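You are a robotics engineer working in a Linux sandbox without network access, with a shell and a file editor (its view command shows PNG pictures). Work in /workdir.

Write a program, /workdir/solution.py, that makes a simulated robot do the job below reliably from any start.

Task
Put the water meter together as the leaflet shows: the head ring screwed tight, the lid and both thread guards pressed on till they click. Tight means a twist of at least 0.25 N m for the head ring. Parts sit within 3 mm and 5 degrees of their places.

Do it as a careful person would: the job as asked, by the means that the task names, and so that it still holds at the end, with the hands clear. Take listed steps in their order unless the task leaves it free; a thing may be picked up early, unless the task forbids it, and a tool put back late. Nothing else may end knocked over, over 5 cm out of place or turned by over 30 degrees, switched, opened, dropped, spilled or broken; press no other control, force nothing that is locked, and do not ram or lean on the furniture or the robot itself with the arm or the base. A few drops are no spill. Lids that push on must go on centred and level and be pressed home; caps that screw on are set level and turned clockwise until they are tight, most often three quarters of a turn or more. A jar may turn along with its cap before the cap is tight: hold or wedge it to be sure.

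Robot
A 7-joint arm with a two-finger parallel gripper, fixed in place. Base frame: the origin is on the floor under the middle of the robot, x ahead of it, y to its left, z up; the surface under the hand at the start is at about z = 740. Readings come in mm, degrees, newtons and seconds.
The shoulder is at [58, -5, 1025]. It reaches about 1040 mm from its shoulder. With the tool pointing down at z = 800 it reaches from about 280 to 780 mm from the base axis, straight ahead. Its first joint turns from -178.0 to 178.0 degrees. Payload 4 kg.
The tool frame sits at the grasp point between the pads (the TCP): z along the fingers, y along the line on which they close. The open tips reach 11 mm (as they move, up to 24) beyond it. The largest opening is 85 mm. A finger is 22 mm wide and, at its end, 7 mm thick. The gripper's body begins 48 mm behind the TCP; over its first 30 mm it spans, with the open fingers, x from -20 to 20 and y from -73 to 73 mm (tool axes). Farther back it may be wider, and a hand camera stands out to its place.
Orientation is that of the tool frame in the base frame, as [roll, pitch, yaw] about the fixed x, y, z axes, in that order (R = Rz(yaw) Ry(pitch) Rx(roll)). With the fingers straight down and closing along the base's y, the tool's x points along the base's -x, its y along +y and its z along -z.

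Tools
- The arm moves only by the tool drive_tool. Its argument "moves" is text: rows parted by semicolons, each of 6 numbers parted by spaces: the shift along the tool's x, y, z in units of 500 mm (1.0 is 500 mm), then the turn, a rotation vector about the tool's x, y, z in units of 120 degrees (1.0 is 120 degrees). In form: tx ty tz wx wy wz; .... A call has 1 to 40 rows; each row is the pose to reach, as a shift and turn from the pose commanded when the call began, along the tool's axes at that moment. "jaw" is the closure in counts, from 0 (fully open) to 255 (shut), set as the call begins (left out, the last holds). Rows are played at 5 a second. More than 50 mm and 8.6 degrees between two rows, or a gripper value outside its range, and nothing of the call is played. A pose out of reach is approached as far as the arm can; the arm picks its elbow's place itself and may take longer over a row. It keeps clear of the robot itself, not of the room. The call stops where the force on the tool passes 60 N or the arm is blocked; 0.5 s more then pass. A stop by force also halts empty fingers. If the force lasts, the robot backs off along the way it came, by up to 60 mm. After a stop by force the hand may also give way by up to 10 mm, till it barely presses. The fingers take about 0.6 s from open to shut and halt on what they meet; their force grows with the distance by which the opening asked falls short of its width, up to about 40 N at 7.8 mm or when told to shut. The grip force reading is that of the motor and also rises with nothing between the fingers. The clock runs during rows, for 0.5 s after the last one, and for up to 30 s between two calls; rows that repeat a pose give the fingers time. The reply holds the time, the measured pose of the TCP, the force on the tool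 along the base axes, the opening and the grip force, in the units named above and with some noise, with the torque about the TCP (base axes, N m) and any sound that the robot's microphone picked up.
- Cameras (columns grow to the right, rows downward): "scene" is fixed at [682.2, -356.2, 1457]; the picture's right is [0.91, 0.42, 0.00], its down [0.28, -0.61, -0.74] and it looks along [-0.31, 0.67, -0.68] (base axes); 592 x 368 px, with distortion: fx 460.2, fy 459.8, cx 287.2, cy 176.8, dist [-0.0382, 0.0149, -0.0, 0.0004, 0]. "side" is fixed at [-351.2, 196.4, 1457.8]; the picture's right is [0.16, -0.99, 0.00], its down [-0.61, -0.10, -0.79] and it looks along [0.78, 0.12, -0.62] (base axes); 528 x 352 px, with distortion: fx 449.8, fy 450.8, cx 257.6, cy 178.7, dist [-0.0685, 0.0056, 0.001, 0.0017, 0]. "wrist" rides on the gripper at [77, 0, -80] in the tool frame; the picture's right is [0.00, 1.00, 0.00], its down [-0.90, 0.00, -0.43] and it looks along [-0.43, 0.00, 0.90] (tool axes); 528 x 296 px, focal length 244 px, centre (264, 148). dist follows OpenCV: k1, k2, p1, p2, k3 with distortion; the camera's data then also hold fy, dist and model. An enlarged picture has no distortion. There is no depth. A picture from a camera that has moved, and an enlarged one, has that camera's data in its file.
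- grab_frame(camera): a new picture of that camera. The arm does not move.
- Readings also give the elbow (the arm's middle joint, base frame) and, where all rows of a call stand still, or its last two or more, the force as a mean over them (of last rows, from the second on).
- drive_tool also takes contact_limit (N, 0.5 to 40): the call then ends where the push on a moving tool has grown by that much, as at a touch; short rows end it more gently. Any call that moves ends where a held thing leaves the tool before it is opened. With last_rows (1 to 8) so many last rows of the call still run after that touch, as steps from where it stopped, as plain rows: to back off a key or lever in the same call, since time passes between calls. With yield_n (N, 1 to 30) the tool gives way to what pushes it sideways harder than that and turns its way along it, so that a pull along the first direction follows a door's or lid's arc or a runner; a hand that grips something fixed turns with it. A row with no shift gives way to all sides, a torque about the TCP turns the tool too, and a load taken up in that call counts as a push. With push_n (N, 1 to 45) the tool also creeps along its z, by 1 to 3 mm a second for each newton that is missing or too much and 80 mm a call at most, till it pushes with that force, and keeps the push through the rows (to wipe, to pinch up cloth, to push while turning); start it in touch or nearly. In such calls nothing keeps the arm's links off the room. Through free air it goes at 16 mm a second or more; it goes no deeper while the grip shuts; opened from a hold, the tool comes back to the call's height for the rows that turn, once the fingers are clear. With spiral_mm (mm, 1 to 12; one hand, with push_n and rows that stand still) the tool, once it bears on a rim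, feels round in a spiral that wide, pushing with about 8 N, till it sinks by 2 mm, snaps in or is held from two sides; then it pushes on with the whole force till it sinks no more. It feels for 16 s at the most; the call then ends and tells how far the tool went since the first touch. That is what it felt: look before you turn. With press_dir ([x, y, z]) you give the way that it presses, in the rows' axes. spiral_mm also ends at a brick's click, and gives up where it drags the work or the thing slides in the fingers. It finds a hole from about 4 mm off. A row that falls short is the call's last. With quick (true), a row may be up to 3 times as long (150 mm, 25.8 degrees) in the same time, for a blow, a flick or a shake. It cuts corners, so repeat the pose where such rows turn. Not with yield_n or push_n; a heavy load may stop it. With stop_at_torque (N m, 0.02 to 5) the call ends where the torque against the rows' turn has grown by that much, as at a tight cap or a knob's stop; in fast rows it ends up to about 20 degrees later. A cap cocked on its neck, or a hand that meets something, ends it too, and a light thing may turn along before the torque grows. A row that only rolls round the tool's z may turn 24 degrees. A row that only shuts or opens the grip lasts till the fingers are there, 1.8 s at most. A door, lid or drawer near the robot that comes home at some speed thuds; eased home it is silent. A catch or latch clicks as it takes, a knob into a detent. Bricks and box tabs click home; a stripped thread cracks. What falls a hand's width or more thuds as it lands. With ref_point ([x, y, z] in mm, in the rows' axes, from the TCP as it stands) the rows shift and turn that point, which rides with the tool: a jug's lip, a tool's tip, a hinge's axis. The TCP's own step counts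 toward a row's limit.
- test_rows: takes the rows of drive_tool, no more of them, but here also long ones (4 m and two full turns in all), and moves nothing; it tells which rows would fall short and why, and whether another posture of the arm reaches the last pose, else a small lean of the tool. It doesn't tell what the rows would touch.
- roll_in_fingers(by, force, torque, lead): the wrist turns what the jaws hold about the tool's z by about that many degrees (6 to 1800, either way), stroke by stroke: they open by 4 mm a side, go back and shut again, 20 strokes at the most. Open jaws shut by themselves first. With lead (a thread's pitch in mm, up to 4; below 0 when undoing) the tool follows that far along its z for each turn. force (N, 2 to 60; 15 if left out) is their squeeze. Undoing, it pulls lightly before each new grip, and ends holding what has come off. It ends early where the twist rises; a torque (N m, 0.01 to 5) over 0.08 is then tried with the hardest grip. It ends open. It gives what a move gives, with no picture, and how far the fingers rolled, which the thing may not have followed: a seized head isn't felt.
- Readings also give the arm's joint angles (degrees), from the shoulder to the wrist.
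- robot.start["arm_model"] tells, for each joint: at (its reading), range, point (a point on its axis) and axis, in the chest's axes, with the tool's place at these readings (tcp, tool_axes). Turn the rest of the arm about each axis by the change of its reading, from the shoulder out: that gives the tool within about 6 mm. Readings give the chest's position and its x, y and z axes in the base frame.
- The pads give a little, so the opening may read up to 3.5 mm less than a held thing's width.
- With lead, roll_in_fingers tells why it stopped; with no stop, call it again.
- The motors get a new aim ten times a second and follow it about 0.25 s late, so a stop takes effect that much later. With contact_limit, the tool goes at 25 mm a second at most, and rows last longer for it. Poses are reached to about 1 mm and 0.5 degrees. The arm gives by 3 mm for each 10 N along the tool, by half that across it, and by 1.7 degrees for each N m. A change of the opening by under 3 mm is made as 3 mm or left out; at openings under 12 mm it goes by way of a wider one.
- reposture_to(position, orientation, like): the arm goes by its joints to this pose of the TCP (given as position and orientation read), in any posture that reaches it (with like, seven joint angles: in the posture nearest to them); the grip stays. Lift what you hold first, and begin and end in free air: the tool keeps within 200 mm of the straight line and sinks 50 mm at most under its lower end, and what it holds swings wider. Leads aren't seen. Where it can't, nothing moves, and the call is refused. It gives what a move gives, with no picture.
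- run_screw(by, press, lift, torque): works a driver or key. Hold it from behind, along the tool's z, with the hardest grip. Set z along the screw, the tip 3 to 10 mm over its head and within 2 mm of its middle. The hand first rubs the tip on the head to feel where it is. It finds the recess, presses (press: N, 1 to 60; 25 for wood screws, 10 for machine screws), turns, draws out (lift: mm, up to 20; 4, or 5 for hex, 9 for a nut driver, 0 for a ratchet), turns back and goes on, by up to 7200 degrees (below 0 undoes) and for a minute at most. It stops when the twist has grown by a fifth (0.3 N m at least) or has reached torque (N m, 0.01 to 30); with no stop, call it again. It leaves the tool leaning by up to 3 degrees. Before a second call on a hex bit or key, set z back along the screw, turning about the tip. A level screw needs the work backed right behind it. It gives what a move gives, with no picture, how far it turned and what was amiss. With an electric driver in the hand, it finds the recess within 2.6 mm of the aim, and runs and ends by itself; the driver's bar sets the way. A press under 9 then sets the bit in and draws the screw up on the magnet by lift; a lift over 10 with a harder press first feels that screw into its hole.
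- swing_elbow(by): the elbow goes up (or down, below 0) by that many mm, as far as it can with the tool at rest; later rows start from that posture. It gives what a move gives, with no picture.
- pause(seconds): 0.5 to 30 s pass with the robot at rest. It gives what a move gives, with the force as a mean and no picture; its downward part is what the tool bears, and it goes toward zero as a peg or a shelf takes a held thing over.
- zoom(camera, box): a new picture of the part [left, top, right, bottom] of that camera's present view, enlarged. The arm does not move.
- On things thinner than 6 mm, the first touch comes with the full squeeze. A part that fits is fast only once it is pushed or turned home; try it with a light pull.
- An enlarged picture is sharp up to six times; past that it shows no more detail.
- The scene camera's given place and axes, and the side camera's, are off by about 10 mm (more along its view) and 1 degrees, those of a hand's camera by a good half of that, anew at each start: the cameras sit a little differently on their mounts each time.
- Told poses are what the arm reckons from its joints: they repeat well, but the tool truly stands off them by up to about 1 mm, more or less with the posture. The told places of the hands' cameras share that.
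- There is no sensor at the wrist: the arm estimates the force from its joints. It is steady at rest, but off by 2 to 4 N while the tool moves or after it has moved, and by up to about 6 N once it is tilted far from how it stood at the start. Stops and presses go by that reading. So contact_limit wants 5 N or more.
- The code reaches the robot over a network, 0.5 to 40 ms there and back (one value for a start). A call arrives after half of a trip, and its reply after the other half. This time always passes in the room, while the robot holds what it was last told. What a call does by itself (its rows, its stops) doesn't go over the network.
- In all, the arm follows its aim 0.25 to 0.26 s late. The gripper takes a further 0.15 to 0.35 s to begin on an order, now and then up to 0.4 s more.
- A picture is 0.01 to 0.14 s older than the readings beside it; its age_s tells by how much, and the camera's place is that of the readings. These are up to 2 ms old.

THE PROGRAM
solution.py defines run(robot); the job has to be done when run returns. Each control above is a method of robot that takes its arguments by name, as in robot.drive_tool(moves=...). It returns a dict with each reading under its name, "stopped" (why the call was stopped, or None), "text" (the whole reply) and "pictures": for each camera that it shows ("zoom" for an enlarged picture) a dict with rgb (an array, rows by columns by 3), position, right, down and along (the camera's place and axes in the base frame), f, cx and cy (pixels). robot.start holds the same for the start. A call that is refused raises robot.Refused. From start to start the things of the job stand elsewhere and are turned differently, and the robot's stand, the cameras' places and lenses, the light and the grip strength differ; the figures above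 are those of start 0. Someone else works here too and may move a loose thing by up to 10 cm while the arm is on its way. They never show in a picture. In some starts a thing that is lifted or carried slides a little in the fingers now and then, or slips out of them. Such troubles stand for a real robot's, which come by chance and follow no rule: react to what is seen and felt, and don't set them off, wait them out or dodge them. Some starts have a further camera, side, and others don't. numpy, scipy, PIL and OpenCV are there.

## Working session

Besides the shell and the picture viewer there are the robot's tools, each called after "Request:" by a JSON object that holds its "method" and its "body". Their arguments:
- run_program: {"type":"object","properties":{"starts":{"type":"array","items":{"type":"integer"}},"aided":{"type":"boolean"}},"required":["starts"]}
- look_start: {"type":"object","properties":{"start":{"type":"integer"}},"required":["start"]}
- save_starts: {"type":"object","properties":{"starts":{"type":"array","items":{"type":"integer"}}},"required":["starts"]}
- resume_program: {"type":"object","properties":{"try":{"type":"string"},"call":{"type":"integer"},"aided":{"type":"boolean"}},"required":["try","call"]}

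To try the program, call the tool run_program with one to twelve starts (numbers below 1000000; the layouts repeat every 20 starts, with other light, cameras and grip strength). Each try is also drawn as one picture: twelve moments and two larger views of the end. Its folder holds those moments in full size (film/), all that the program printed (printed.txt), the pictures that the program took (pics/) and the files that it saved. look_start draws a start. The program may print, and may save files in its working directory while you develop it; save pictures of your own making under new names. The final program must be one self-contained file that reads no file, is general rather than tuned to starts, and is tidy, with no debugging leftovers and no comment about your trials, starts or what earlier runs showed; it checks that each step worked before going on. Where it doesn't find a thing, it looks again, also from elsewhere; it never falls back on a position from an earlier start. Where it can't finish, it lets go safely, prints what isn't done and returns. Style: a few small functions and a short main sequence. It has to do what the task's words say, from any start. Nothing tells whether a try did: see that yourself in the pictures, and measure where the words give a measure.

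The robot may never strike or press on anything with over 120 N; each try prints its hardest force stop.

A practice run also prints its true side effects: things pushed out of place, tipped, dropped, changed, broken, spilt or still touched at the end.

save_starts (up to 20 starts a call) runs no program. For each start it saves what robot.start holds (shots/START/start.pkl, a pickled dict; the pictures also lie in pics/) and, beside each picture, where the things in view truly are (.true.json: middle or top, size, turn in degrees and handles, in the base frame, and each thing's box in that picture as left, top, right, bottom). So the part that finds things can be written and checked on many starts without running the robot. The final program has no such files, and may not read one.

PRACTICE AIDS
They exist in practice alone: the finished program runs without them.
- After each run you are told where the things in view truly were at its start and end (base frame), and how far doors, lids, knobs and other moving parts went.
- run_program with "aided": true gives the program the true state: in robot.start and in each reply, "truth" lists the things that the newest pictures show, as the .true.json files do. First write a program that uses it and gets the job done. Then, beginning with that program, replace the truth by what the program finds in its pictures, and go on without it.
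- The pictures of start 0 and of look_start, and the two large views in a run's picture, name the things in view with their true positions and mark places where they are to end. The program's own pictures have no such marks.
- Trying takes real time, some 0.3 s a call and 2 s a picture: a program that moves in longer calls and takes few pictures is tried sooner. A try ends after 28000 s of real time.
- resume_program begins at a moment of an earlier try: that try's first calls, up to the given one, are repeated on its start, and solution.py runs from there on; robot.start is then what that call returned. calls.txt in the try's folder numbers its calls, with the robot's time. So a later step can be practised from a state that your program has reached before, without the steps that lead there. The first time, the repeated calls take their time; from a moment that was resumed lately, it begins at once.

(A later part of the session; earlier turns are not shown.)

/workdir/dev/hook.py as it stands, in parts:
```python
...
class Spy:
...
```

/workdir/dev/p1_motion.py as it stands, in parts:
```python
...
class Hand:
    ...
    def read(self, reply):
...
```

```bash
cd /workdir; ls -la . dev runs; cat runs/008_start20/log.txt | tail -30
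```

```text
.:
total 64
drwxr-xr-x  9 agent agent  4096 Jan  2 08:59 .
drwxr-xr-x 22 root  root   4096 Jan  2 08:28 ..
drwxr-xr-x  2 agent agent  4096 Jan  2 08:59 __pycache__
drwxr-xr-x  2 agent agent  4096 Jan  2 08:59 dev
drwxr-xr-x  2 agent agent  4096 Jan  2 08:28 pics
drwxr-xr-x 11 agent agent  4096 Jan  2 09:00 runs
drwxr-xr-x 22 agent agent  4096 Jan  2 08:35 shots
-rw-r--r--  1 agent agent 24423 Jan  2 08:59 solution.py
drwxr-xr-x  3 agent agent  4096 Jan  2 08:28 start0
drwxr-xr-x  2 agent agent  4096 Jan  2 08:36 tmp

dev:
total 88
drwxr-xr-x 2 agent agent 4096 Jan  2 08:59 .
drwxr-xr-x 9 agent agent 4096 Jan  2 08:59 ..
-rw-r--r-- 1 agent agent 2224 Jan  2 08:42 base0.py
-rwxr-xr-x 1 agent agent  199 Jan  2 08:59 build.sh
-rw-r--r-- 1 agent agent 1441 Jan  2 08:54 c1.py
-rw-r--r-- 1 agent agent 3935 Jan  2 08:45 fit0.py
-rw-r--r-- 1 agent agent 1449 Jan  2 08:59 hook.py
-rw-r--r-- 1 agent agent 1184 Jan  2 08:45 m1.py
-rw-r--r-- 1 agent agent 1312 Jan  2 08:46 m2.py
-rw-r--r-- 1 agent agent  287 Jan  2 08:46 m3.py
-rw-r--r-- 1 agent agent  356 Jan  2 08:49 m4.py
-rw-r--r-- 1 agent agent  936 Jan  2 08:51 m5.py
-rw-r--r-- 1 agent agent  779 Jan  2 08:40 mont.py
-rw-r--r-- 1 agent agent 6419 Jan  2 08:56 p1_motion.py
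-rw-r--r-- 1 agent agent 4946 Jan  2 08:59 p2_vision.py
-rw-r--r-- 1 agent agent 7589 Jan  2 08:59 p3_fit.py
-rw-r--r-- 1 agent agent 2520 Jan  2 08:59 p4_eye.py
-rw-r--r-- 1 agent agent  421 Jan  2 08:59 t1.py
-rw-r--r-- 1 agent agent 1500 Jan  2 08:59 x_collect.py

runs:
total 44
drwxr-xr-x 11 agent agent 4096 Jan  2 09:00 .
drwxr-xr-x  9 agent agent 4096 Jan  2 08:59 ..
drwxr-xr-x  4 agent agent 4096 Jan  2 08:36 002_start0
drwxr-xr-x  3 agent agent 4096 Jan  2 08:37 003_start1
drwxr-xr-x  4 agent agent 4096 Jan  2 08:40 004_start0
drwxr-xr-x  4 agent agent 4096 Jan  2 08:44 005_start1
drwxr-xr-x  4 agent agent 4096 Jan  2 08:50 006_start1
drwxr-xr-x  4 agent agent 4096 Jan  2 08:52 007_start1
drwxr-xr-x  4 agent agent 4096 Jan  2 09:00 008_start20
drwxr-xr-x  4 agent agent 4096 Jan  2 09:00 008_start21
drwxr-xr-x  4 agent agent 4096 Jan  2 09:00 008_start22
  #1 t4.2  r18 P[159.7, 377.0, 1130.1] O[179.9, -0.2, -130.1] F[-0.2, -0.8, -1.0] M[0.07, -0.18, -0.01] op85.2 g0.0 J[33, 19, -60, 78, 16, 92, 139]
Traceback (most recent call last):
  File "solution.py", line 535, in run
    views=sweep(eye)
  File "solution.py", line 492, in sweep
    hand.travel(at_height(SHOULDER + 390 * compass(angle), TABLE + 390), angle - 25)
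    ~~~~~~~~~~~^^^^^^^^^^^^^^^^^^^^^^^^^^^^^^^^^^^^^^^^^^^^^^^^^^^^^^^^^^^^^^^^^^^^^
  File "solution.py", line 162, in travel
    if self.play([(p - self.pos, axes) for p, axes in path[first:first + 20]]):
       ~~~~~~~~~^^^^^^^^^^^^^^^^^^^^^^^^^^^^^^^^^^^^^^^^^^^^^^^^^^^^^^^^^^^^^^
  File "solution.py", line 120, in play
    reply = self.robot.drive_tool(moves=text, **options)
  File "solution.py", line 528, in call
    s.pics=getattr(s,'pics',[])+[p for p in r.get('pictures',{}).values()]
           ~~~~~~~~~~~~~~~~~~~~^~~~~~~~~~~~~~~~~~~~~~~~~~~~~~~~~~~~~~~~~~~
TypeError: unsupported operand type(s) for +: 'function' and 'list'
```

```bash
cd /workdir/dev; cat build.sh; cat p1_motion.py
```

```text
#!/bin/bash
cd /workdir/dev; if [ -n "$1" ]; then cat p[0-9]*.py hook.py "$@" > ../solution.py; else cat p[0-9]*.py > ../solution.py; fi; python3 -m py_compile ../solution.py && wc -l ../solution.py
"""Assemble the water meter: sieve, cup, impeller, plate, register, seal, head ring, lid, guards.

Lengths are in mm and angles in degrees. A pose is a (position, axes) pair in the base frame.
The heading is the compass direction in which the wrist camera looks when the fingers point down.
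"""
from dataclasses import dataclass

import cv2
import numpy as np
from scipy.ndimage import map_coordinates, maximum_filter
from scipy.optimize import least_squares
from scipy.spatial.transform import Rotation

X, Y, Z = np.eye(3)
TABLE = 740.0
SHOULDER = np.array([59.0, 0.0, 1025.0])
WRIST_TO_TCP = 310.0
WRIST_RANGE = (265.0, 722.0)  # usable distance from the shoulder to the wrist
CAMERA_IN_TOOL = np.array([77.0, 0.0, -80.0])


class Trouble(Exception):
    """A step did not work."""


# ---------------------------------------------------------------- geometry

def turn(vector):
    return Rotation.from_rotvec(vector, degrees=True).as_matrix()


def turn_between(axes, other):
    """The rotation vector, in the first frame, that leads to the second."""
    return Rotation.from_matrix(axes.T @ other).as_rotvec(degrees=True)


def unit(v):
    return v / np.linalg.norm(v, axis=-1, keepdims=True)


def length(v):
    return float(np.linalg.norm(v))


def wrap(angle):
    return (angle + 180) % 360 - 180


def compass(angle):
    return turn(Z * angle)[:, 0]


def bearing(v):
    return float(np.degrees(np.arctan2(v[1], v[0])))


def azimuth(point):
    return bearing(point - SHOULDER)


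def at_height(point, z):
    return np.array([point[0], point[1], z])


def swing(a, b):
    """The shortest rotation vector that takes the direction a to b."""
    axis = np.cross(a, b)
    return axis / max(length(axis), 1e-9) * np.degrees(np.arctan2(length(axis), a @ b))


def tool_axes(heading, lean=np.zeros(3)):
    return turn(lean) @ turn(Z * heading) @ np.diag([-1.0, 1.0, -1.0])


def heading_and_lean(axes):
    lean = swing(-Z, axes[:, 2])
    return bearing(-(turn(-lean) @ axes)[:, 0]), lean


def lean_to_reach(point):
    """The least lean of the tool, away from the base or towards it, that reaches the point."""
    axis = np.cross(compass(azimuth(point)), Z)
    for angle in sorted(range(-40, 41), key=abs):
        wrist = point + turn(axis * angle) @ Z * WRIST_TO_TCP
        if WRIST_RANGE[0] < length(wrist - SHOULDER) < WRIST_RANGE[1]:
            return axis * angle
    raise Trouble('a place is out of reach')


def tip_length(opening):
    """How far the fingertips stand beyond the TCP."""
    return np.sqrt(57.5 ** 2 - (opening / 2 - 5.7) ** 2) - 33.2


# ---------------------------------------------------------------- arm

class Hand:
    """Moves the tool and keeps its latest readings."""

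    def __init__(self, robot):
        self.robot = robot
        self.aim = np.eye(3)  # the commanded axes, which rows refer to
        self.read(robot.start)

    def read(self, reply):
        self.reply = reply
        self.pos = np.array(reply['position'], float)
        self.axes = Rotation.from_euler('xyz', reply['orientation'], degrees=True).as_matrix()
        self.force = np.array(reply['contact_force'], float)
        self.opening = reply['opening']
        if length(turn_between(self.aim, self.axes)) > 0.7:
            self.aim = self.axes
        return reply

    def play(self, steps, **options):
        """Run (shift in base axes, tool axes) steps; tell whether the call was stopped."""
        rows = [np.r_[self.aim.T @ shift / 500, turn_between(self.aim, axes) / 120]
                for shift, axes in steps]
        text = ';'.join(' '.join(f'{v:.6f}' for v in row) for row in rows)
        reply = self.robot.drive_tool(moves=text, **options)
        self.aim = steps[-1][1]
        return bool(self.read(reply)['stopped'])

    def shift(self, offset, axes=None, step=15.0, rest=1, **options):
        """A short straight move. The arm aims at whole millimetres."""
        offset = np.round(offset)
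        twist = turn_between(self.aim, self.aim if axes is None else axes)
        count = int(np.clip(np.ceil(max(length(offset) / step, length(twist) / 5)), 1, 38))
        shares = np.r_[np.arange(1, count + 1) / count, np.ones(rest)]
        return self.play([(offset * s, self.aim @ turn(twist * s)) for s in shares], **options)

    def go(self, pos, axes=None, **options):
        return self.shift(pos - self.pos, axes, **options)

    def settle(self, pos, axes=None):
        """Come as near to a close pose as the arm can."""
        self.go(pos, axes)
        if np.abs(pos - self.pos).max() > 0.6:
            self.go(pos)

    def travel(self, pos, heading, lean=None, speed=40.0):
        """A long, smooth move that keeps the last joint in range and stays off the base."""
        lean = lean_to_reach(pos) if lean is None else lean
        start, (heading0, lean0) = self.pos, heading_and_lean(self.aim)
        roll0 = self.reply['joint angles'][6]
        roll0 += wrap(heading0 - azimuth(start) + 180 - roll0)
        roll = wrap(heading - azimuth(pos) + 180)
        sweep = roll - roll0 + wrap(azimuth(pos) - azimuth(start))
        if abs(sweep) > 300 and abs(roll0 + wrap(roll - roll0)) < 190:
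            sweep = wrap(sweep)
        need = max(length(pos - start) / speed, np.hypot(sweep, length(lean - lean0)) / 7.5)
        count = int(np.ceil(1.5 * need)) + 1
        nearest = min(330, length((start - SHOULDER)[:2]), length((pos - SHOULDER)[:2]))
        path = []
        for s in np.arange(1, count + 1) / count:
            s = s * s * (3 - 2 * s)
            point = start + (pos - start) * s
            point += compass(azimuth(point)) * max(0, nearest - length((point - SHOULDER)[:2]))
            path.append((point, tool_axes(heading0 + sweep * s, lean0 + (lean - lean0) * s)))
        path.append(path[-1])
        for first in range(0, len(path), 20):
            if self.play([(p - self.pos, axes) for p, axes in path[first:first + 20]]):
                raise Trouble('the arm was stopped on its way: ' + self.reply['stopped'])
        if length(self.pos - pos) > 8:
            raise Trouble('the arm did not reach its place')

    def jaws(self, opening):
        counts = int(np.clip(round((85.2 - opening) * 3), 0, 255))
        self.play([(np.zeros(3), self.aim)], jaw=counts)

    def rise(self, z):
        if self.pos[2] < z - 1:
            self.travel(at_height(self.pos, z), *heading_and_lean(self.aim)[:1])
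```

```bash
cd /workdir/dev; cat p2_vision.py p3_fit.py
```

```text
# ---------------------------------------------------------------- pictures

COLOURS = {  # by lightness and by log(R/G) and log(B/G), each less that of the table
    'black': lambda light, r, b: (light < -0.6) & (abs(r) < 0.4) & (abs(b) < 0.45),
    'white': lambda light, r, b: (light > 0.08) & (r + b > 0.1) & (r < 0.3) & (abs(b - 0.13) < 0.2),
    'blue': lambda light, r, b: (b > 0.3) & (r < 0.0),
    'green': lambda light, r, b: (r < -0.22) & (b < -0.08),
    'red': lambda light, r, b: (r > 0.35) & (b > -0.42 * r),
    'orange': lambda light, r, b: (r > 0.4) & (b < -0.42 * r) & (b > -3.2 * (r - 0.25)),
    'gold': lambda light, r, b: (b < -0.22) & (r > -0.02) & (r < 0.6) & (b < -1.1 * r),
    'yellow': lambda light, r, b: (b < -0.3) & (r > -0.05) & (r < 0.13 - 0.17 * b),
}


class View:
    """A wrist picture. The mount is the camera's true shift and turn from where it is told."""

    def __init__(self, picture, mount):
        self.rgb, self.mount = picture['rgb'], mount
        self.f, self.centre = picture['f'], np.array([picture['cx'], picture['cy']]) - 0.5
        told = np.column_stack([picture[name] for name in ('right', 'down', 'along')])
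        self.told = np.array(picture['position'], float), Rotation.from_matrix(told).as_matrix()
        self.smooth = cv2.GaussianBlur(np.sqrt(self.rgb.astype(np.float32) / 255), (0, 0), 1.0)

    def pose(self, mount=None):
        mount = self.mount if mount is None else mount
        return self.told[0] + self.told[1] @ mount[:3], self.told[1] @ turn(mount[3:])

    def project(self, points, mount=None):
        eye, axes = self.pose(mount)
        seen = (points - eye) @ axes
        return self.f * seen[..., :2] / np.maximum(seen[..., 2:], 1) + self.centre

    def hit(self, pixels, z):
        """Where the rays through these pixels meet a level plane."""
        eye, axes = self.pose()
        flat = (np.asarray(pixels, float) - self.centre) / self.f
        rays = flat @ axes[:, :2].T + axes[:, 2]
        return eye + rays * (z - eye[2]) / rays[..., 2:]

    def tones(self):
        logs = np.log(cv2.GaussianBlur(self.rgb.astype(np.float32), (0, 0), 0.6) + 8)
        return np.dstack([logs[..., 1], logs[..., 0] - logs[..., 1], logs[..., 2] - logs[..., 1]])

    def table_tone(self):
        tones = self.tones()
        light, r, b = tones.transpose(2, 0, 1)
        greenish = (r + b < -0.12) & (abs(r + 0.1) < 0.15) & (b > -0.4) & (light > 4)
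        if greenish.sum() < 200:
            return np.array([4.9, -0.12, -0.19])
        return np.median(tones[greenish & (r + b <= np.median((r + b)[greenish]))], axis=0)

    def mask(self, colour):
        if not hasattr(self, 'relative'):
            self.relative = (self.tones() - self.table_tone()).transpose(2, 0, 1)
        return COLOURS[colour](*self.relative).astype(np.float32)


class Plan:
    """A square of a level plane, on which a picture is seen as from straight above."""

    def __init__(self, view, middle, half, cell):
        steps = np.arange(-half, half + cell, cell)
        self.points = middle + steps[None, :, None] * X + steps[:, None, None] * Y
        self.pixels = view.project(self.points).astype(np.float32)
        self.cell = cell

    def draw(self, image):
        return cv2.remap(image, self.pixels, None, cv2.INTER_LINEAR)

    def offsets(self, half):
        steps = np.arange(-(half // self.cell), half // self.cell + 1) * self.cell
        return np.meshgrid(steps, steps)

    @staticmethod
    def mean(layer, region):
        return cv2.filter2D(layer, -1, region.astype(np.float32) / region.sum())

    def peaks(self, score, least):
        best = (score == maximum_filter(score, int(30 / self.cell))) & (score > least)
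        return sorted(zip(*np.nonzero(best)), key=lambda cell: -score[cell])


def spot_housings(view, middle, half):
    """Brass discs with a pipe on either side, as (score, pose), the best first."""
    plan = Plan(view, at_height(middle, TABLE + 42), half, 2.5)
    brass = plan.draw(view.mask('gold'))
    x, y = plan.offsets(82)
    body = np.hypot(x, y) - 28
    disc = plan.mean(brass, body < -3)
    rows, columns = np.nonzero(disc > 0.7)
    if not len(rows):
        return []
    crop = np.s_[max(rows.min() - 35, 0):rows.max() + 35, max(columns.min() - 35, 0):columns.max() + 35]
    scores, angles = [], range(0, 180, 6)
    for angle in angles:
        along, across = np.tensordot(turn(Z * angle)[:2, :2].T, [x, y], 1)
        gap = np.minimum(body, np.maximum(abs(along) - 66, abs(across) - 14))
        pipes = [plan.mean(brass[crop], (gap < -1) & (side * along > 36)) for side in (1, -1)]
        scores.append(np.minimum(*pipes) * disc[crop] - plan.mean(brass[crop], (gap > 3) & (gap < 14)))
    score, best = np.max(scores, axis=0), np.argmax(scores, axis=0)
    return [(score[cell], (at_height(plan.points[crop][cell], TABLE), turn(Z * angles[best[cell]])))
            for cell in plan.peaks(score, 0.4)]


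# ---------------------------------------------------------------- fitting shapes to edges

def circle(radius, z, count=48):
    angles = (np.arange(count) + 0.5) * 2 * np.pi / count
    out = np.outer(np.cos(angles), X) + np.outer(np.sin(angles), Y)
    return radius * out + z * Z, np.cross(Z, out)


def line(a, b):
    count = max(2, int(length(b - a) / 2.5))
    return np.linspace(a, b, count + 2)[1:-1], np.tile(unit(b - a), (count, 1))


def flanks(a, b, radius, eye):
    """The two outlines of a cylinder from a to b."""
    axis = unit(b - a)
    to_eye = eye - a - axis * ((eye - a) @ axis)
    if length(to_eye) < 1.5 * radius:
        return []
    near = radius / length(to_eye)
    side = np.cross(axis, unit(to_eye)) * np.sqrt(1 - near ** 2)
    return [line(a + radius * out, b + radius * out)
            for out in (near * unit(to_eye) + side, near * unit(to_eye) - side)]


class Round:
    """A turned shape: its outline as (radius, z) from the foot up, and the hole in its top."""

    def __init__(self, outline, hole=0.0):
        self.outline, self.hole = np.array(outline, float), hole
        self.radius, self.height = self.outline.max(axis=0)

    def curves(self, eye):
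        curves = [circle(r, z) for r, z in self.outline]
        if self.hole:
            curves.append(circle(self.hole, self.height))
        for (r, z), (r1, z1) in zip(self.outline, self.outline[1:]):
            if r == r1 and z1 - z > 6:
                curves += flanks(z * Z, z1 * Z, r, eye)
        return curves

    def width(self, points):
        return np.hypot(points[..., 0], points[..., 1])

    def edges(self, eye):
        """Points and tangents of the edges that an eye at this place in the shape's frame sees."""
        points, tangents = map(np.vstack, zip(*self.curves(eye)))
        rays = points[:, None] + unit(eye - points)[:, None] * np.arange(0.7, 90, 0.7)[:, None]
        outer = np.interp(rays[..., 2], *self.outline.T[::-1], left=0, right=0)
        seen = ~((self.width(rays) < outer - 0.1) & (self.width(rays) > self.hole + 0.1)).any(axis=1)
        return points[seen], tangents[seen]


class Housing(Round):
    """The meter's body; its pipes run along x."""

    def __init__(self):
        super().__init__([(23.5, 20), (23.5, 49), (28.5, 49), (28.5, 54), (23.8, 54), (23.8, 66)], 22)

    def curves(self, eye):
        curves = [circle(28.5, 49), circle(28.5, 54), circle(22, 66)]
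        for way in (X, -X):
            for start, end, radius in ((32, 44, 13), (46, 51, 16), (52, 64, 13)):
                curves += flanks(way * start + PIPE_Z * Z, way * end + PIPE_Z * Z, radius, eye)
        return curves


class Guard(Round):
    """An eight-sided cap, open at z = 0."""

    BORE = 14.0

    def __init__(self):
        super().__init__([(16.5, 0), (16.5, 18), (15.5, 19)])

    def width(self, points):
        x, y = abs(points[..., 0]), abs(points[..., 1])
        return np.maximum(np.maximum(x, y), (x + y) / np.sqrt(2))

    def curves(self, eye):
        corners = circle(1 / np.cos(np.pi / 8), 0, 8)[0]
        loops = [corners * r + z * Z for r, z in self.outline]
        curves = [line(a, b) for loop in loops for a, b in zip(loop, np.roll(loop, 1, axis=0))]
        return curves + [line(a, b) for a, b in zip(loops[0], loops[1])]


PIPE_Z, PIPE_END = 36.0, 65.0
HOUSING = Housing()


def moved(pose, change):
    """A pose shifted along and turned about its own axes."""
    return pose[0] + pose[1] @ change[:3], pose[1] @ turn(change[3:])


def placed(points, pose):
    return pose[0] + points @ pose[1].T


class Edges:
    """How strongly a picture changes across each edge of a shape, near where that should lie."""

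    def __init__(self, view, shape, pose, reach):
        eye = view.pose()[0]
        points, tangents = shape.edges((eye - pose[0]) @ pose[1])
        pixels = view.project(placed(points, pose))
        along = unit(view.project(placed(points + 0.1 * tangents, pose)) - pixels)
        inside = ((pixels > 3) & (pixels < np.array(view.rgb.shape[1::-1]) - 4)).all(axis=1)
        if inside.sum() < 20:
            raise Trouble('a thing is out of view')
        self.view, self.points, self.pixels = view, points[inside], pixels[inside]
        self.normals = along[inside, ::-1] * [1, -1]
        self.scale = view.f / length(placed(self.points, pose).mean(axis=0) - eye)
        self.steps = np.arange(-np.ceil(reach * self.scale) - 2, np.ceil(reach * self.scale) + 2.1, 0.5)
        across = self.pixels[:, None] + self.normals[:, None] * self.steps[:, None]
        samples = np.float32([across + along[inside, None] * s for s in (-1.5, 0, 1.5)])
        colours = np.mean([[map_coordinates(view.smooth[..., c], grid[..., ::-1].T, order=1, mode='nearest').T
                            for c in range(3)] for grid in samples], axis=0)
        self.slope = np.linalg.norm(np.gradient(colours, 0.5, axis=2), axis=0)
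        self.crest = (self.slope == maximum_filter(self.slope, (1, 5))) & (self.slope > 0.007)
        self.crest[:, [0, -1]] = False
        self.snap(reach)

    def offsets(self, pose, mount=None):
        """How far, in pixels, this pose puts the edges from where they were looked for."""
        return ((self.view.project(placed(self.points, pose), mount) - self.pixels) * self.normals).sum(1)

    def snap(self, reach):
        """Choose for each point the strong, near edge."""
        worth = self.crest * np.minimum(self.slope, 0.03) * np.exp(-(self.steps / self.scale / reach) ** 2)
        best = np.clip(worth.argmax(axis=1), 1, len(self.steps) - 2)
        a, b, c = (self.slope[np.arange(len(best)), best + k] for k in (-1, 0, 1))
        self.found = worth.max(axis=1) > 0
        self.at = self.steps[best] + self.found * 0.25 * (a - c) / np.minimum(a - 2 * b + c, -1e-9)

    def misses(self, pose, mount=None):
        return ((self.offsets(pose, mount) - self.at) / self.scale)[self.found]

    def support(self, pose):
        return float((abs(self.misses(pose)) < 0.3).sum() / len(self.points))

    def search(self, pose, freedom):
        """The change of pose, on a grid, that puts most points on edges."""
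        axes = [np.linspace(-f, f, 2 * min(int(f / step), 14) + 1) if f >= step else [0.0]
                for f, step in zip(freedom, [0.6] * 3 + [2.0] * 3)]
        grid = np.stack(np.meshgrid(*axes), -1).reshape(-1, 6)
        rates = np.array([self.offsets(moved(pose, 0.1 * e)) / 0.1 for e in np.eye(6)])
        worth = np.float32(self.crest * np.minimum(self.slope, 0.03))
        worth = cv2.GaussianBlur(worth, (int(3 * self.scale) * 2 + 1, 1), 0.7 * self.scale)
        cells = np.clip(np.float32(grid) @ np.float32(2 * rates) + len(self.steps) / 2, 0, len(self.steps) - 1)
        score = worth[np.arange(len(worth)), cells.astype(int)].mean(axis=1)
        return grid[np.argmax(score * (1 - 0.03 * ((grid / np.maximum(freedom, 1e-6)) ** 2).sum(axis=1)))]


def fit(view, shape, guess, freedom):
    """Fit a pose within about `freedom` (along and about its own axes) of the guess."""
    freedom = np.maximum(np.array(freedom, float), 1e-3)
    reach = length(freedom[:3]) + np.radians(freedom[3:].max()) * shape.radius + 1
    change = Edges(view, shape, guess, reach).search(guess, freedom)
    for reach in (1.0, 0.6, 0.4):
        edges = Edges(view, shape, moved(guess, change), reach)
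        change = least_squares(lambda c: np.r_[edges.misses(moved(guess, c)), 0.15 * c / freedom], change,
                               loss='cauchy', f_scale=reach / 3, x_scale=freedom, max_nfev=12).x
    return moved(guess, change), edges
```

```bash
cd /workdir/dev; cat p4_eye.py hook.py x_collect.py mont.py
```

```text
# ---------------------------------------------------------------- looking

class Eye:
    """The wrist camera, with its mount error once that is measured."""

    def __init__(self, hand):
        self.hand, self.mount = hand, np.zeros(6)
        self.lens = hand.robot.start['pictures']['wrist']
        self.in_tool = hand.axes.T @ View(self.lens, self.mount).told[1]

    def look(self):
        return View(self.hand.robot.grab_frame(camera='wrist')['pictures']['wrist'], self.mount)

    def zoom(self, point, radius):
        """An enlarged picture of what lies within the radius of a point."""
        hand, lens = self.hand, self.lens
        seen = ((point - hand.pos) @ hand.axes - CAMERA_IN_TOOL) @ self.in_tool - self.mount[:3]
        seen = seen @ turn(self.mount[3:])
        size = np.array(lens['rgb'].shape[1::-1])
        middle = np.clip(lens['f'] * seen[:2] / seen[2] + [lens['cx'], lens['cy']], 0, size)
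        half = max(lens['f'] * radius / seen[2], 26)
        box = np.r_[np.maximum(middle - half, 0), np.minimum(middle + half, size)]
        reply = hand.robot.zoom(camera='wrist', box=[int(v) for v in box])
        return View(reply['pictures']['zoom'], self.mount)

    def aim(self, point, heading, height, back):
        """Bring the camera so high over a point and so far short of it."""
        camera = point + height * Z - back * compass(heading)
        lean = np.zeros(3)
        for _ in range(6):
            pos = camera - tool_axes(heading, lean) @ CAMERA_IN_TOOL
            lean = (lean + lean_to_reach(pos)) / 2
        self.hand.travel(pos, heading)


def roll_at(point, heading):
    """About where the last joint stands for this heading; 0 is the middle of its range."""
    return wrap(heading - azimuth(point) + 180)


def sweep(eye):
    """Pictures of the table all round the front of the robot."""
    hand, views = eye.hand, []
    bearings = [-35, 20, 75]
    for angle in sorted(bearings, reverse=azimuth(hand.pos) > 20):
        hand.travel(at_height(SHOULDER + 390 * compass(angle), TABLE + 390), angle - 25)
        views.append(eye.look())
    return views


def see_housing(eye, pose):
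    """Fit the housing in a new picture."""
    view = eye.zoom(pose[0] + 45 * Z, 62)
    found = spot_housings(view, pose[0], 110)
    if not found:
        raise Trouble('the housing is not in view')
    pos, axes = found[0][1]
    if axes[:, 0] @ pose[1][:, 0] < 0:
        axes = axes @ turn(180 * Z)
    return fit(view, HOUSING, (pos, axes), [5, 5, 12, 0, 0, 6])


# ================================================================ dev hooks
import pickle, time, traceback
np.set_printoptions(precision=2, suppress=True, linewidth=200)
def LOG(*a):
    with open('log.txt','a') as f: print(*a,file=f)
class Spy:
    def __init__(s,robot):
        s.r=robot; s.start=robot.start; s.Refused=robot.Refused; s.n=0; s.last=robot.start
    def __getattr__(s,name):
        def call(**kw):
            s.n+=1
            r=getattr(s.r,name)(**kw)
            k={a:b for a,b in kw.items() if a!='moves'}
            if 'position' in r:
                s.last=r
                extra=[l for l in r['text'].split('\n') if l.split(':')[0] not in ('time_s','position','orientation','contact_force','moment','opening','grasp_force','joint angles','elbow','chest position','chest axes',"joints allow a turn about the tool's z of")]
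                LOG(f"  #{s.n} t{r['time_s']} {'' if name=='drive_tool' else name}{k or ''} r{kw.get('moves','').count(';')+1} P{r['position']} O{r['orientation']} F{r['contact_force']} M{r['moment']} op{r['opening']} g{r['grasp_force']} J{[round(j) for j in r['joint angles']]}",*extra)
            else: LOG(f"  #{s.n} {name} {k}")
            for c,p in r.get('pictures',{}).items(): p['n']=s.n; p['hand']=(s.last['position'],s.last['orientation'],s.last['opening'])
            s.pics=getattr(s,'pics',[])+[p for p in r.get('pictures',{}).values()]
            return r
        return call
def run(robot):
    robot=Spy(robot)
    try:
        hand=Hand(robot); eye=Eye(hand)
        views=sweep(eye)
        found=[f for v in views for f in spot_housings(v,v.hit(v.centre,TABLE),600)]
        LOG([(s,p[0],bearing(p[1][:,0])) for s,p in found])
        sc=View(robot.start['pictures']['scene'],np.zeros(6)); aim=sc.hit(sc.centre,TABLE)
        pose=min(found,key=lambda f:length(f[1][0]-aim)/500-f[0])[1]
        h=bearing(pose[1][:,0]); h=h if roll_at(pose[0],h)>0 else h+180
        pose=(pose[0],turn(Z*h)); top=pose[0]+54*Z
        robot.tags=[]
        for dh,height,back in [(0,260,40),(0,150,20),(0,140,77),(-90,140,77),(-90,250,20),(-180,260,120),(-180,150,20),(-180,140,77)]:
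            eye.aim(top,h+dh,height,back); eye.zoom(pose[0]+45*Z,70)
        for u,v in [(230,-110),(0,-110),(-230,-110)]:
            P=placed(np.array([u,v,0.]),pose)
            eye.aim(P,azimuth(P)-30,400,70); eye.look()
        T=[t for t in robot.start.get('truth',[]) if t['name'] in ('sieve basket','measuring cup','impeller','bearing plate','dial register','seal ring','head ring','dial lid','thread guard')]
        T.sort(key=lambda t:azimuth(np.array(t['centre'])))
        for t in T:
            P=at_height(t['centre'],TABLE)
            eye.aim(P,azimuth(P)-45,250,55); eye.look(); eye.zoom(np.array(t['centre']),42)
    except Exception: LOG(traceback.format_exc()); print('FAIL')
    pickle.dump(dict(pics=robot.pics,truth=robot.start.get('truth'),pose=pose,T=T),open('data.pkl','wb'))
import sys,cv2,numpy as np
def montage(ims,cols,out='/workdir/tmp/a.png',scale=1.0,labels=None):
    ims=[cv2.resize(i,None,fx=scale,fy=scale,interpolation=cv2.INTER_CUBIC if scale>1 else cv2.INTER_AREA) if scale!=1 else i.copy() for i in ims]
    h=max(i.shape[0] for i in ims); w=max(i.shape[1] for i in ims)
    rows=(len(ims)+cols-1)//cols
    o=np.zeros((rows*h,cols*w,3),np.uint8)
    for k,i in enumerate(ims):
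        if labels: cv2.putText(i,str(labels[k]),(3,14),0,0.5,(0,255,255),1)
        o[k//cols*h:k//cols*h+i.shape[0],k%cols*w:k%cols*w+i.shape[1]]=i
    cv2.imwrite(out,o)
if __name__=='__main__':
    cols=int(sys.argv[1]); sc=float(sys.argv[2]); fs=sys.argv[3:]
    montage([cv2.imread(f) for f in fs],cols,scale=sc,labels=[f.split('/')[-1][:-4] for f in fs])
```

```bash
cd /workdir/dev; python3 - <<'E'
s=open('hook.py').read()
s=s.replace("s.n=0; s.last=robot.start","s.n=0; s.last=robot.start; s.pics=[]").replace("s.pics=getattr(s,'pics',[])+[p for p in r.get('pictures',{}).values()]","s.pics+=list(r.get('pictures',{}).values())")
open('hook.py','w').write(s)
s=open('x_collect.py').read()
s=s.replace("    robot=Spy(robot)\n","    robot=Spy(robot); pose=T=None\n")
open('x_collect.py','w').write(s)
E
./build.sh x_collect.py; python3 -c "
import json;d=json.load(open('/workdir/shots/0/pics/000_scene.true.json'));print(type(d));print(json.dumps(d)[:2500])"; ls ../shots/0 ../shots/0/pics; nproc
```

```text
554 ../solution.py
<class 'dict'>
{"time_s": 0.0, "things": [{"name": "sieve basket", "centre": [250.0, 366.0, 752.0], "size": [42.0, 42.0, 25.0], "yaw": 73.0, "tilt": 0, "foot_top_z": [740.0, 765.0], "box": [236, 152, 254, 172]}, {"name": "measuring cup", "centre": [326.0, 639.0, 755.0], "size": [36.0, 36.0, 31.0], "yaw": -177.0, "tilt": 0, "foot_top_z": [740.0, 771.0], "box": [309, 101, 324, 118]}, {"name": "impeller", "centre": [380.0, 243.0, 763.0], "size": [29.0, 28.0, 47.0], "yaw": 166.0, "tilt": 0, "foot_top_z": [740.0, 787.0], "box": [265, 199, 280, 221]}, {"name": "bearing plate", "centre": [356.0, 390.0, 747.0], "size": [40.0, 40.0, 14.0], "yaw": 27.0, "tilt": 0, "foot_top_z": [740.0, 754.0], "box": [281, 162, 298, 176]}, {"name": "dial register", "centre": [145.0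, 442.0, 752.0], "size": [41.0, 41.0, 24.0], "yaw": 141.0, "tilt": 0, "foot_top_z": [740.0, 764.0], "box": [214, 125, 231, 142]}, {"name": "seal ring", "centre": [491.0, 159.0, 752.0], "size": [57.0, 57.0, 5.0], "yaw": -45.0, "tilt": 0, "foot_top_z": [750.0, 755.0], "box": [291, 246, 322, 272]}, {"name": "head ring", "centre": [405.0, 106.0, 771.0], "size": [57.0, 57.0, 63.0], "yaw": 14.0, "tilt": 0, "foot_top_z": [740.0, 803.0], "box": [238, 237, 269, 281]}, {"name": "dial lid", "centre": [544.0, 77.0, 746.0], "size": [56.0, 56.0, 12.0], "yaw": 64.0, "tilt": 0, "foot_top_z": [740.0, 752.0], "box": [301, 290, 333, 321]}, {"name": "thread guard", "centre": [294.0, 429.0, 756.0], "size": [33.0, 33.0, 19.0], "yaw": -127.0, "tilt": 90, "foot_top_z": [740.0, 773.0], "box": [266, 143, 280, 158]}, {"name": "thread guard", "centre": [357.0, 191.0, 756.0], "size": [33.0, 33.0, 19.0], "yaw": -102.0, "tilt": 90, "foot_top_z": [740.0, 773.0], "box": [242, 216, 260, 234]}, {"name": "leaflet", "centre": [653.0, 472.0, 873.0], "size": [420.0, 193.0, 265.0], "yaw": -27.0, "tilt": 0, "foot_top_z": [740.0, 1005.0], "box": [330, 37, 571, 264]}]}
../shots/0:
pics
start.pkl

../shots/0/pics:
000_scene.json
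000_scene.png
000_scene.true.json
000_side.json
000_side.png
000_side.true.json
000_wrist.json
000_wrist.png
000_wrist.true.json
2
```

View /workdir/start0/pics/000_scene.png

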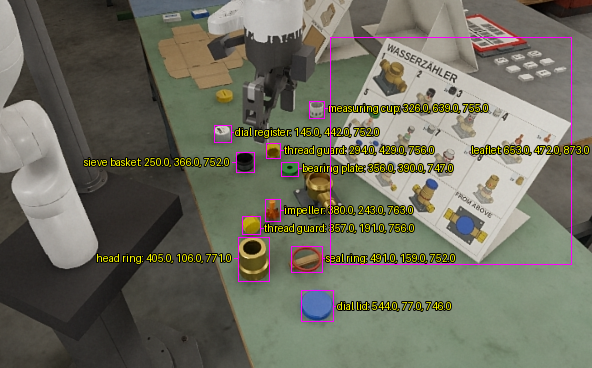

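Request:
{"method": "run_program", "body": {"starts": [20,21], "aided": true}}

```text
start 20: the program ran to its end; ended at 77 s after 63 calls; force stops 0; side effects: none; picture: runs/009_start20/film.png
truly, at the start (base frame, mm): sieve basket middle [250.0, 366.0, 752.0], turned 73.0 degrees; measuring cup middle [326.0, 639.0, 755.0], turned -177.0 degrees; impeller middle [380.0, 243.0, 763.0], turned 166.0 degrees; bearing plate middle [356.0, 390.0, 747.0], turned 27.0 degrees; dial register middle [145.0, 442.0, 752.0], turned 141.0 degrees; seal ring middle [491.0, 159.0, 752.0], turned -45.0 degrees; head ring middle [405.0, 106.0, 771.0], turned 14.0 degrees; dial lid middle [544.0, 77.0, 746.0], turned 64.0 degrees; thread guard middle [294.0, 429.0, 756.0], turned -127.0 degrees; thread guard middle [358.0, 191.0, 756.0], turned -102.0 degrees; leaflet middle [654.0, 472.0, 873.0], turned -27.0 degrees
truly, at the end (base frame, mm): sieve basket middle [250.0, 366.0, 752.0], turned 73.0 degrees; measuring cup middle [326.0, 639.0, 755.0], turned -177.0 degrees; impeller middle [380.0, 243.0, 763.0], turned 166.0 degrees; bearing plate middle [356.0, 390.0, 747.0], turned 27.0 degrees; dial register middle [145.0, 442.0, 752.0], turned 141.0 degrees; seal ring middle [491.0, 159.0, 752.0], turned -45.0 degrees; head ring middle [405.0, 106.0, 771.0], turned 14.0 degrees; dial lid middle [544.0, 77.0, 746.0], turned 64.0 degrees; thread guard middle [294.0, 429.0, 756.0], turned -127.0 degrees; thread guard middle [358.0, 191.0, 756.0], turned -102.0 degrees; seal tin middle [57.0, 608.0, 748.0], turned -45.0 degrees; brown mailer right inner wall middle [-20.0, 677.0, 741.0], turned to 0.0 degrees (shut 90.0, open 0.0); brown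 mailer right wall top middle [-45.0, 702.0, 741.0], turned to 0.0 degrees (shut 90.0, open 0.0); brown mailer right outer wall middle [-70.0, 728.0, 741.0], turned to -0.0 degrees (shut 90.0, open 0.0); brown mailer right front ear middle [-140.0, 673.0, 741.0], turned to -0.0 degrees (shut 90.0, open 0.0); brown mailer right back ear middle [-16.0, 797.0, 741.0], turned to 0.0 degrees (shut 90.0, open 0.0)
truly, parts that move: brown mailer right inner wall turns from 90 (shut) to 0 (open) degrees: 0 at the start, 0 to 0 on the way, 0 at the end; brown mailer right lid wing turns from 90 (shut) to 0 (open) degrees: 0 at the start, 0 to 0 on the way, 0 at the end; brown mailer right back ear turns from 90 (shut) to 0 (open) degrees: 0 at the start, 0 to 0 on the way, 0 at the end; brown mailer right wall top turns from 90 (shut) to 0 (open) degrees: 0 at the start, 0 to 0 on the way, 0 at the end; brown mailer right outer wall turns from 90 (shut) to 0 (open) degrees: -0 at the start, -0 to -0 on the way, -0 at the end; brown mailer right front ear turns from 90 (shut) to 0 (open) degrees: -0 at the start, -0 to -0 on the way, -0 at the end

start 21: the program ran to its end; ended at 84 s after 63 calls; force stops 0; side effects: none; picture: runs/009_start21/film.png
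truly, at the start (base frame, mm): sieve basket middle [542.0, 186.0, 752.0], turned 145.0 degrees; measuring cup middle [653.0, 506.0, 755.0], turned -168.0 degrees; impeller middle [396.0, 412.0, 763.0], turned 51.0 degrees; bearing plate middle [535.0, 641.0, 747.0], turned 161.0 degrees; dial register middle [297.0, 565.0, 752.0], turned 131.0 degrees; seal ring middle [633.0, 230.0, 752.0], turned -45.0 degrees; head ring middle [720.0, 313.0, 771.0], turned -16.0 degrees; dial lid middle [813.0, 206.0, 746.0], turned -152.0 degrees; thread guard middle [424.0, 483.0, 756.0], turned -72.0 degrees; thread guard middle [512.0, 276.0, 756.0], turned -132.0 degrees; seal tin middle [198.0, 679.0, 748.0], turned -45.0 degrees
truly, at the end (base frame, mm): sieve basket middle [542.0, 186.0, 752.0], turned 145.0 degrees; measuring cup middle [653.0, 506.0, 755.0], turned -168.0 degrees; impeller middle [396.0, 412.0, 763.0], turned 51.0 degrees; bearing plate middle [535.0, 641.0, 747.0], turned 161.0 degrees; dial register middle [297.0, 565.0, 752.0], turned 131.0 degrees; seal ring middle [633.0, 230.0, 752.0], turned -45.0 degrees; head ring middle [720.0, 313.0, 771.0], turned -16.0 degrees; dial lid middle [813.0, 206.0, 746.0], turned -152.0 degrees; thread guard middle [424.0, 483.0, 756.0], turned -72.0 degrees; thread guard middle [512.0, 276.0, 756.0], turned -132.0 degrees; seal tin middle [198.0, 679.0, 748.0], turned -45.0 degrees; brown mailer right inner wall middle [122.0, 748.0, 741.0], turned to 0.0 degrees (shut 90.0, open 0.0); brown mailer right wall top middle [97.0, 773.0, 741.0], turned to 0.0 degrees (shut 90.0, open 0.0); brown mailer right outer wall middle [71.0, 798.0, 741.0], turned to -0.0 degrees (shut 90.0, open 0.0); brown mailer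 right back ear middle [126.0, 868.0, 741.0], turned to 0.0 degrees (shut 90.0, open 0.0); brown mailer right front ear middle [2.0, 744.0, 741.0], turned to -0.0 degrees (shut 90.0, open 0.0)
truly, parts that move: brown mailer right inner wall turns from 90 (shut) to 0 (open) degrees: 0 at the start, 0 to 0 on the way, 0 at the end; brown mailer right wall top turns from 90 (shut) to 0 (open) degrees: 0 at the start, 0 to 0 on the way, 0 at the end; brown mailer right outer wall turns from 90 (shut) to 0 (open) degrees: -0 at the start, -0 to -0 on the way, -0 at the end; brown mailer right back ear turns from 90 (shut) to 0 (open) degrees: 0 at the start, 0 to 0 on the way, 0 at the end; brown mailer right front ear turns from 90 (shut) to 0 (open) degrees: -0 at the start, -0 to -0 on the way, -0 at the end
```

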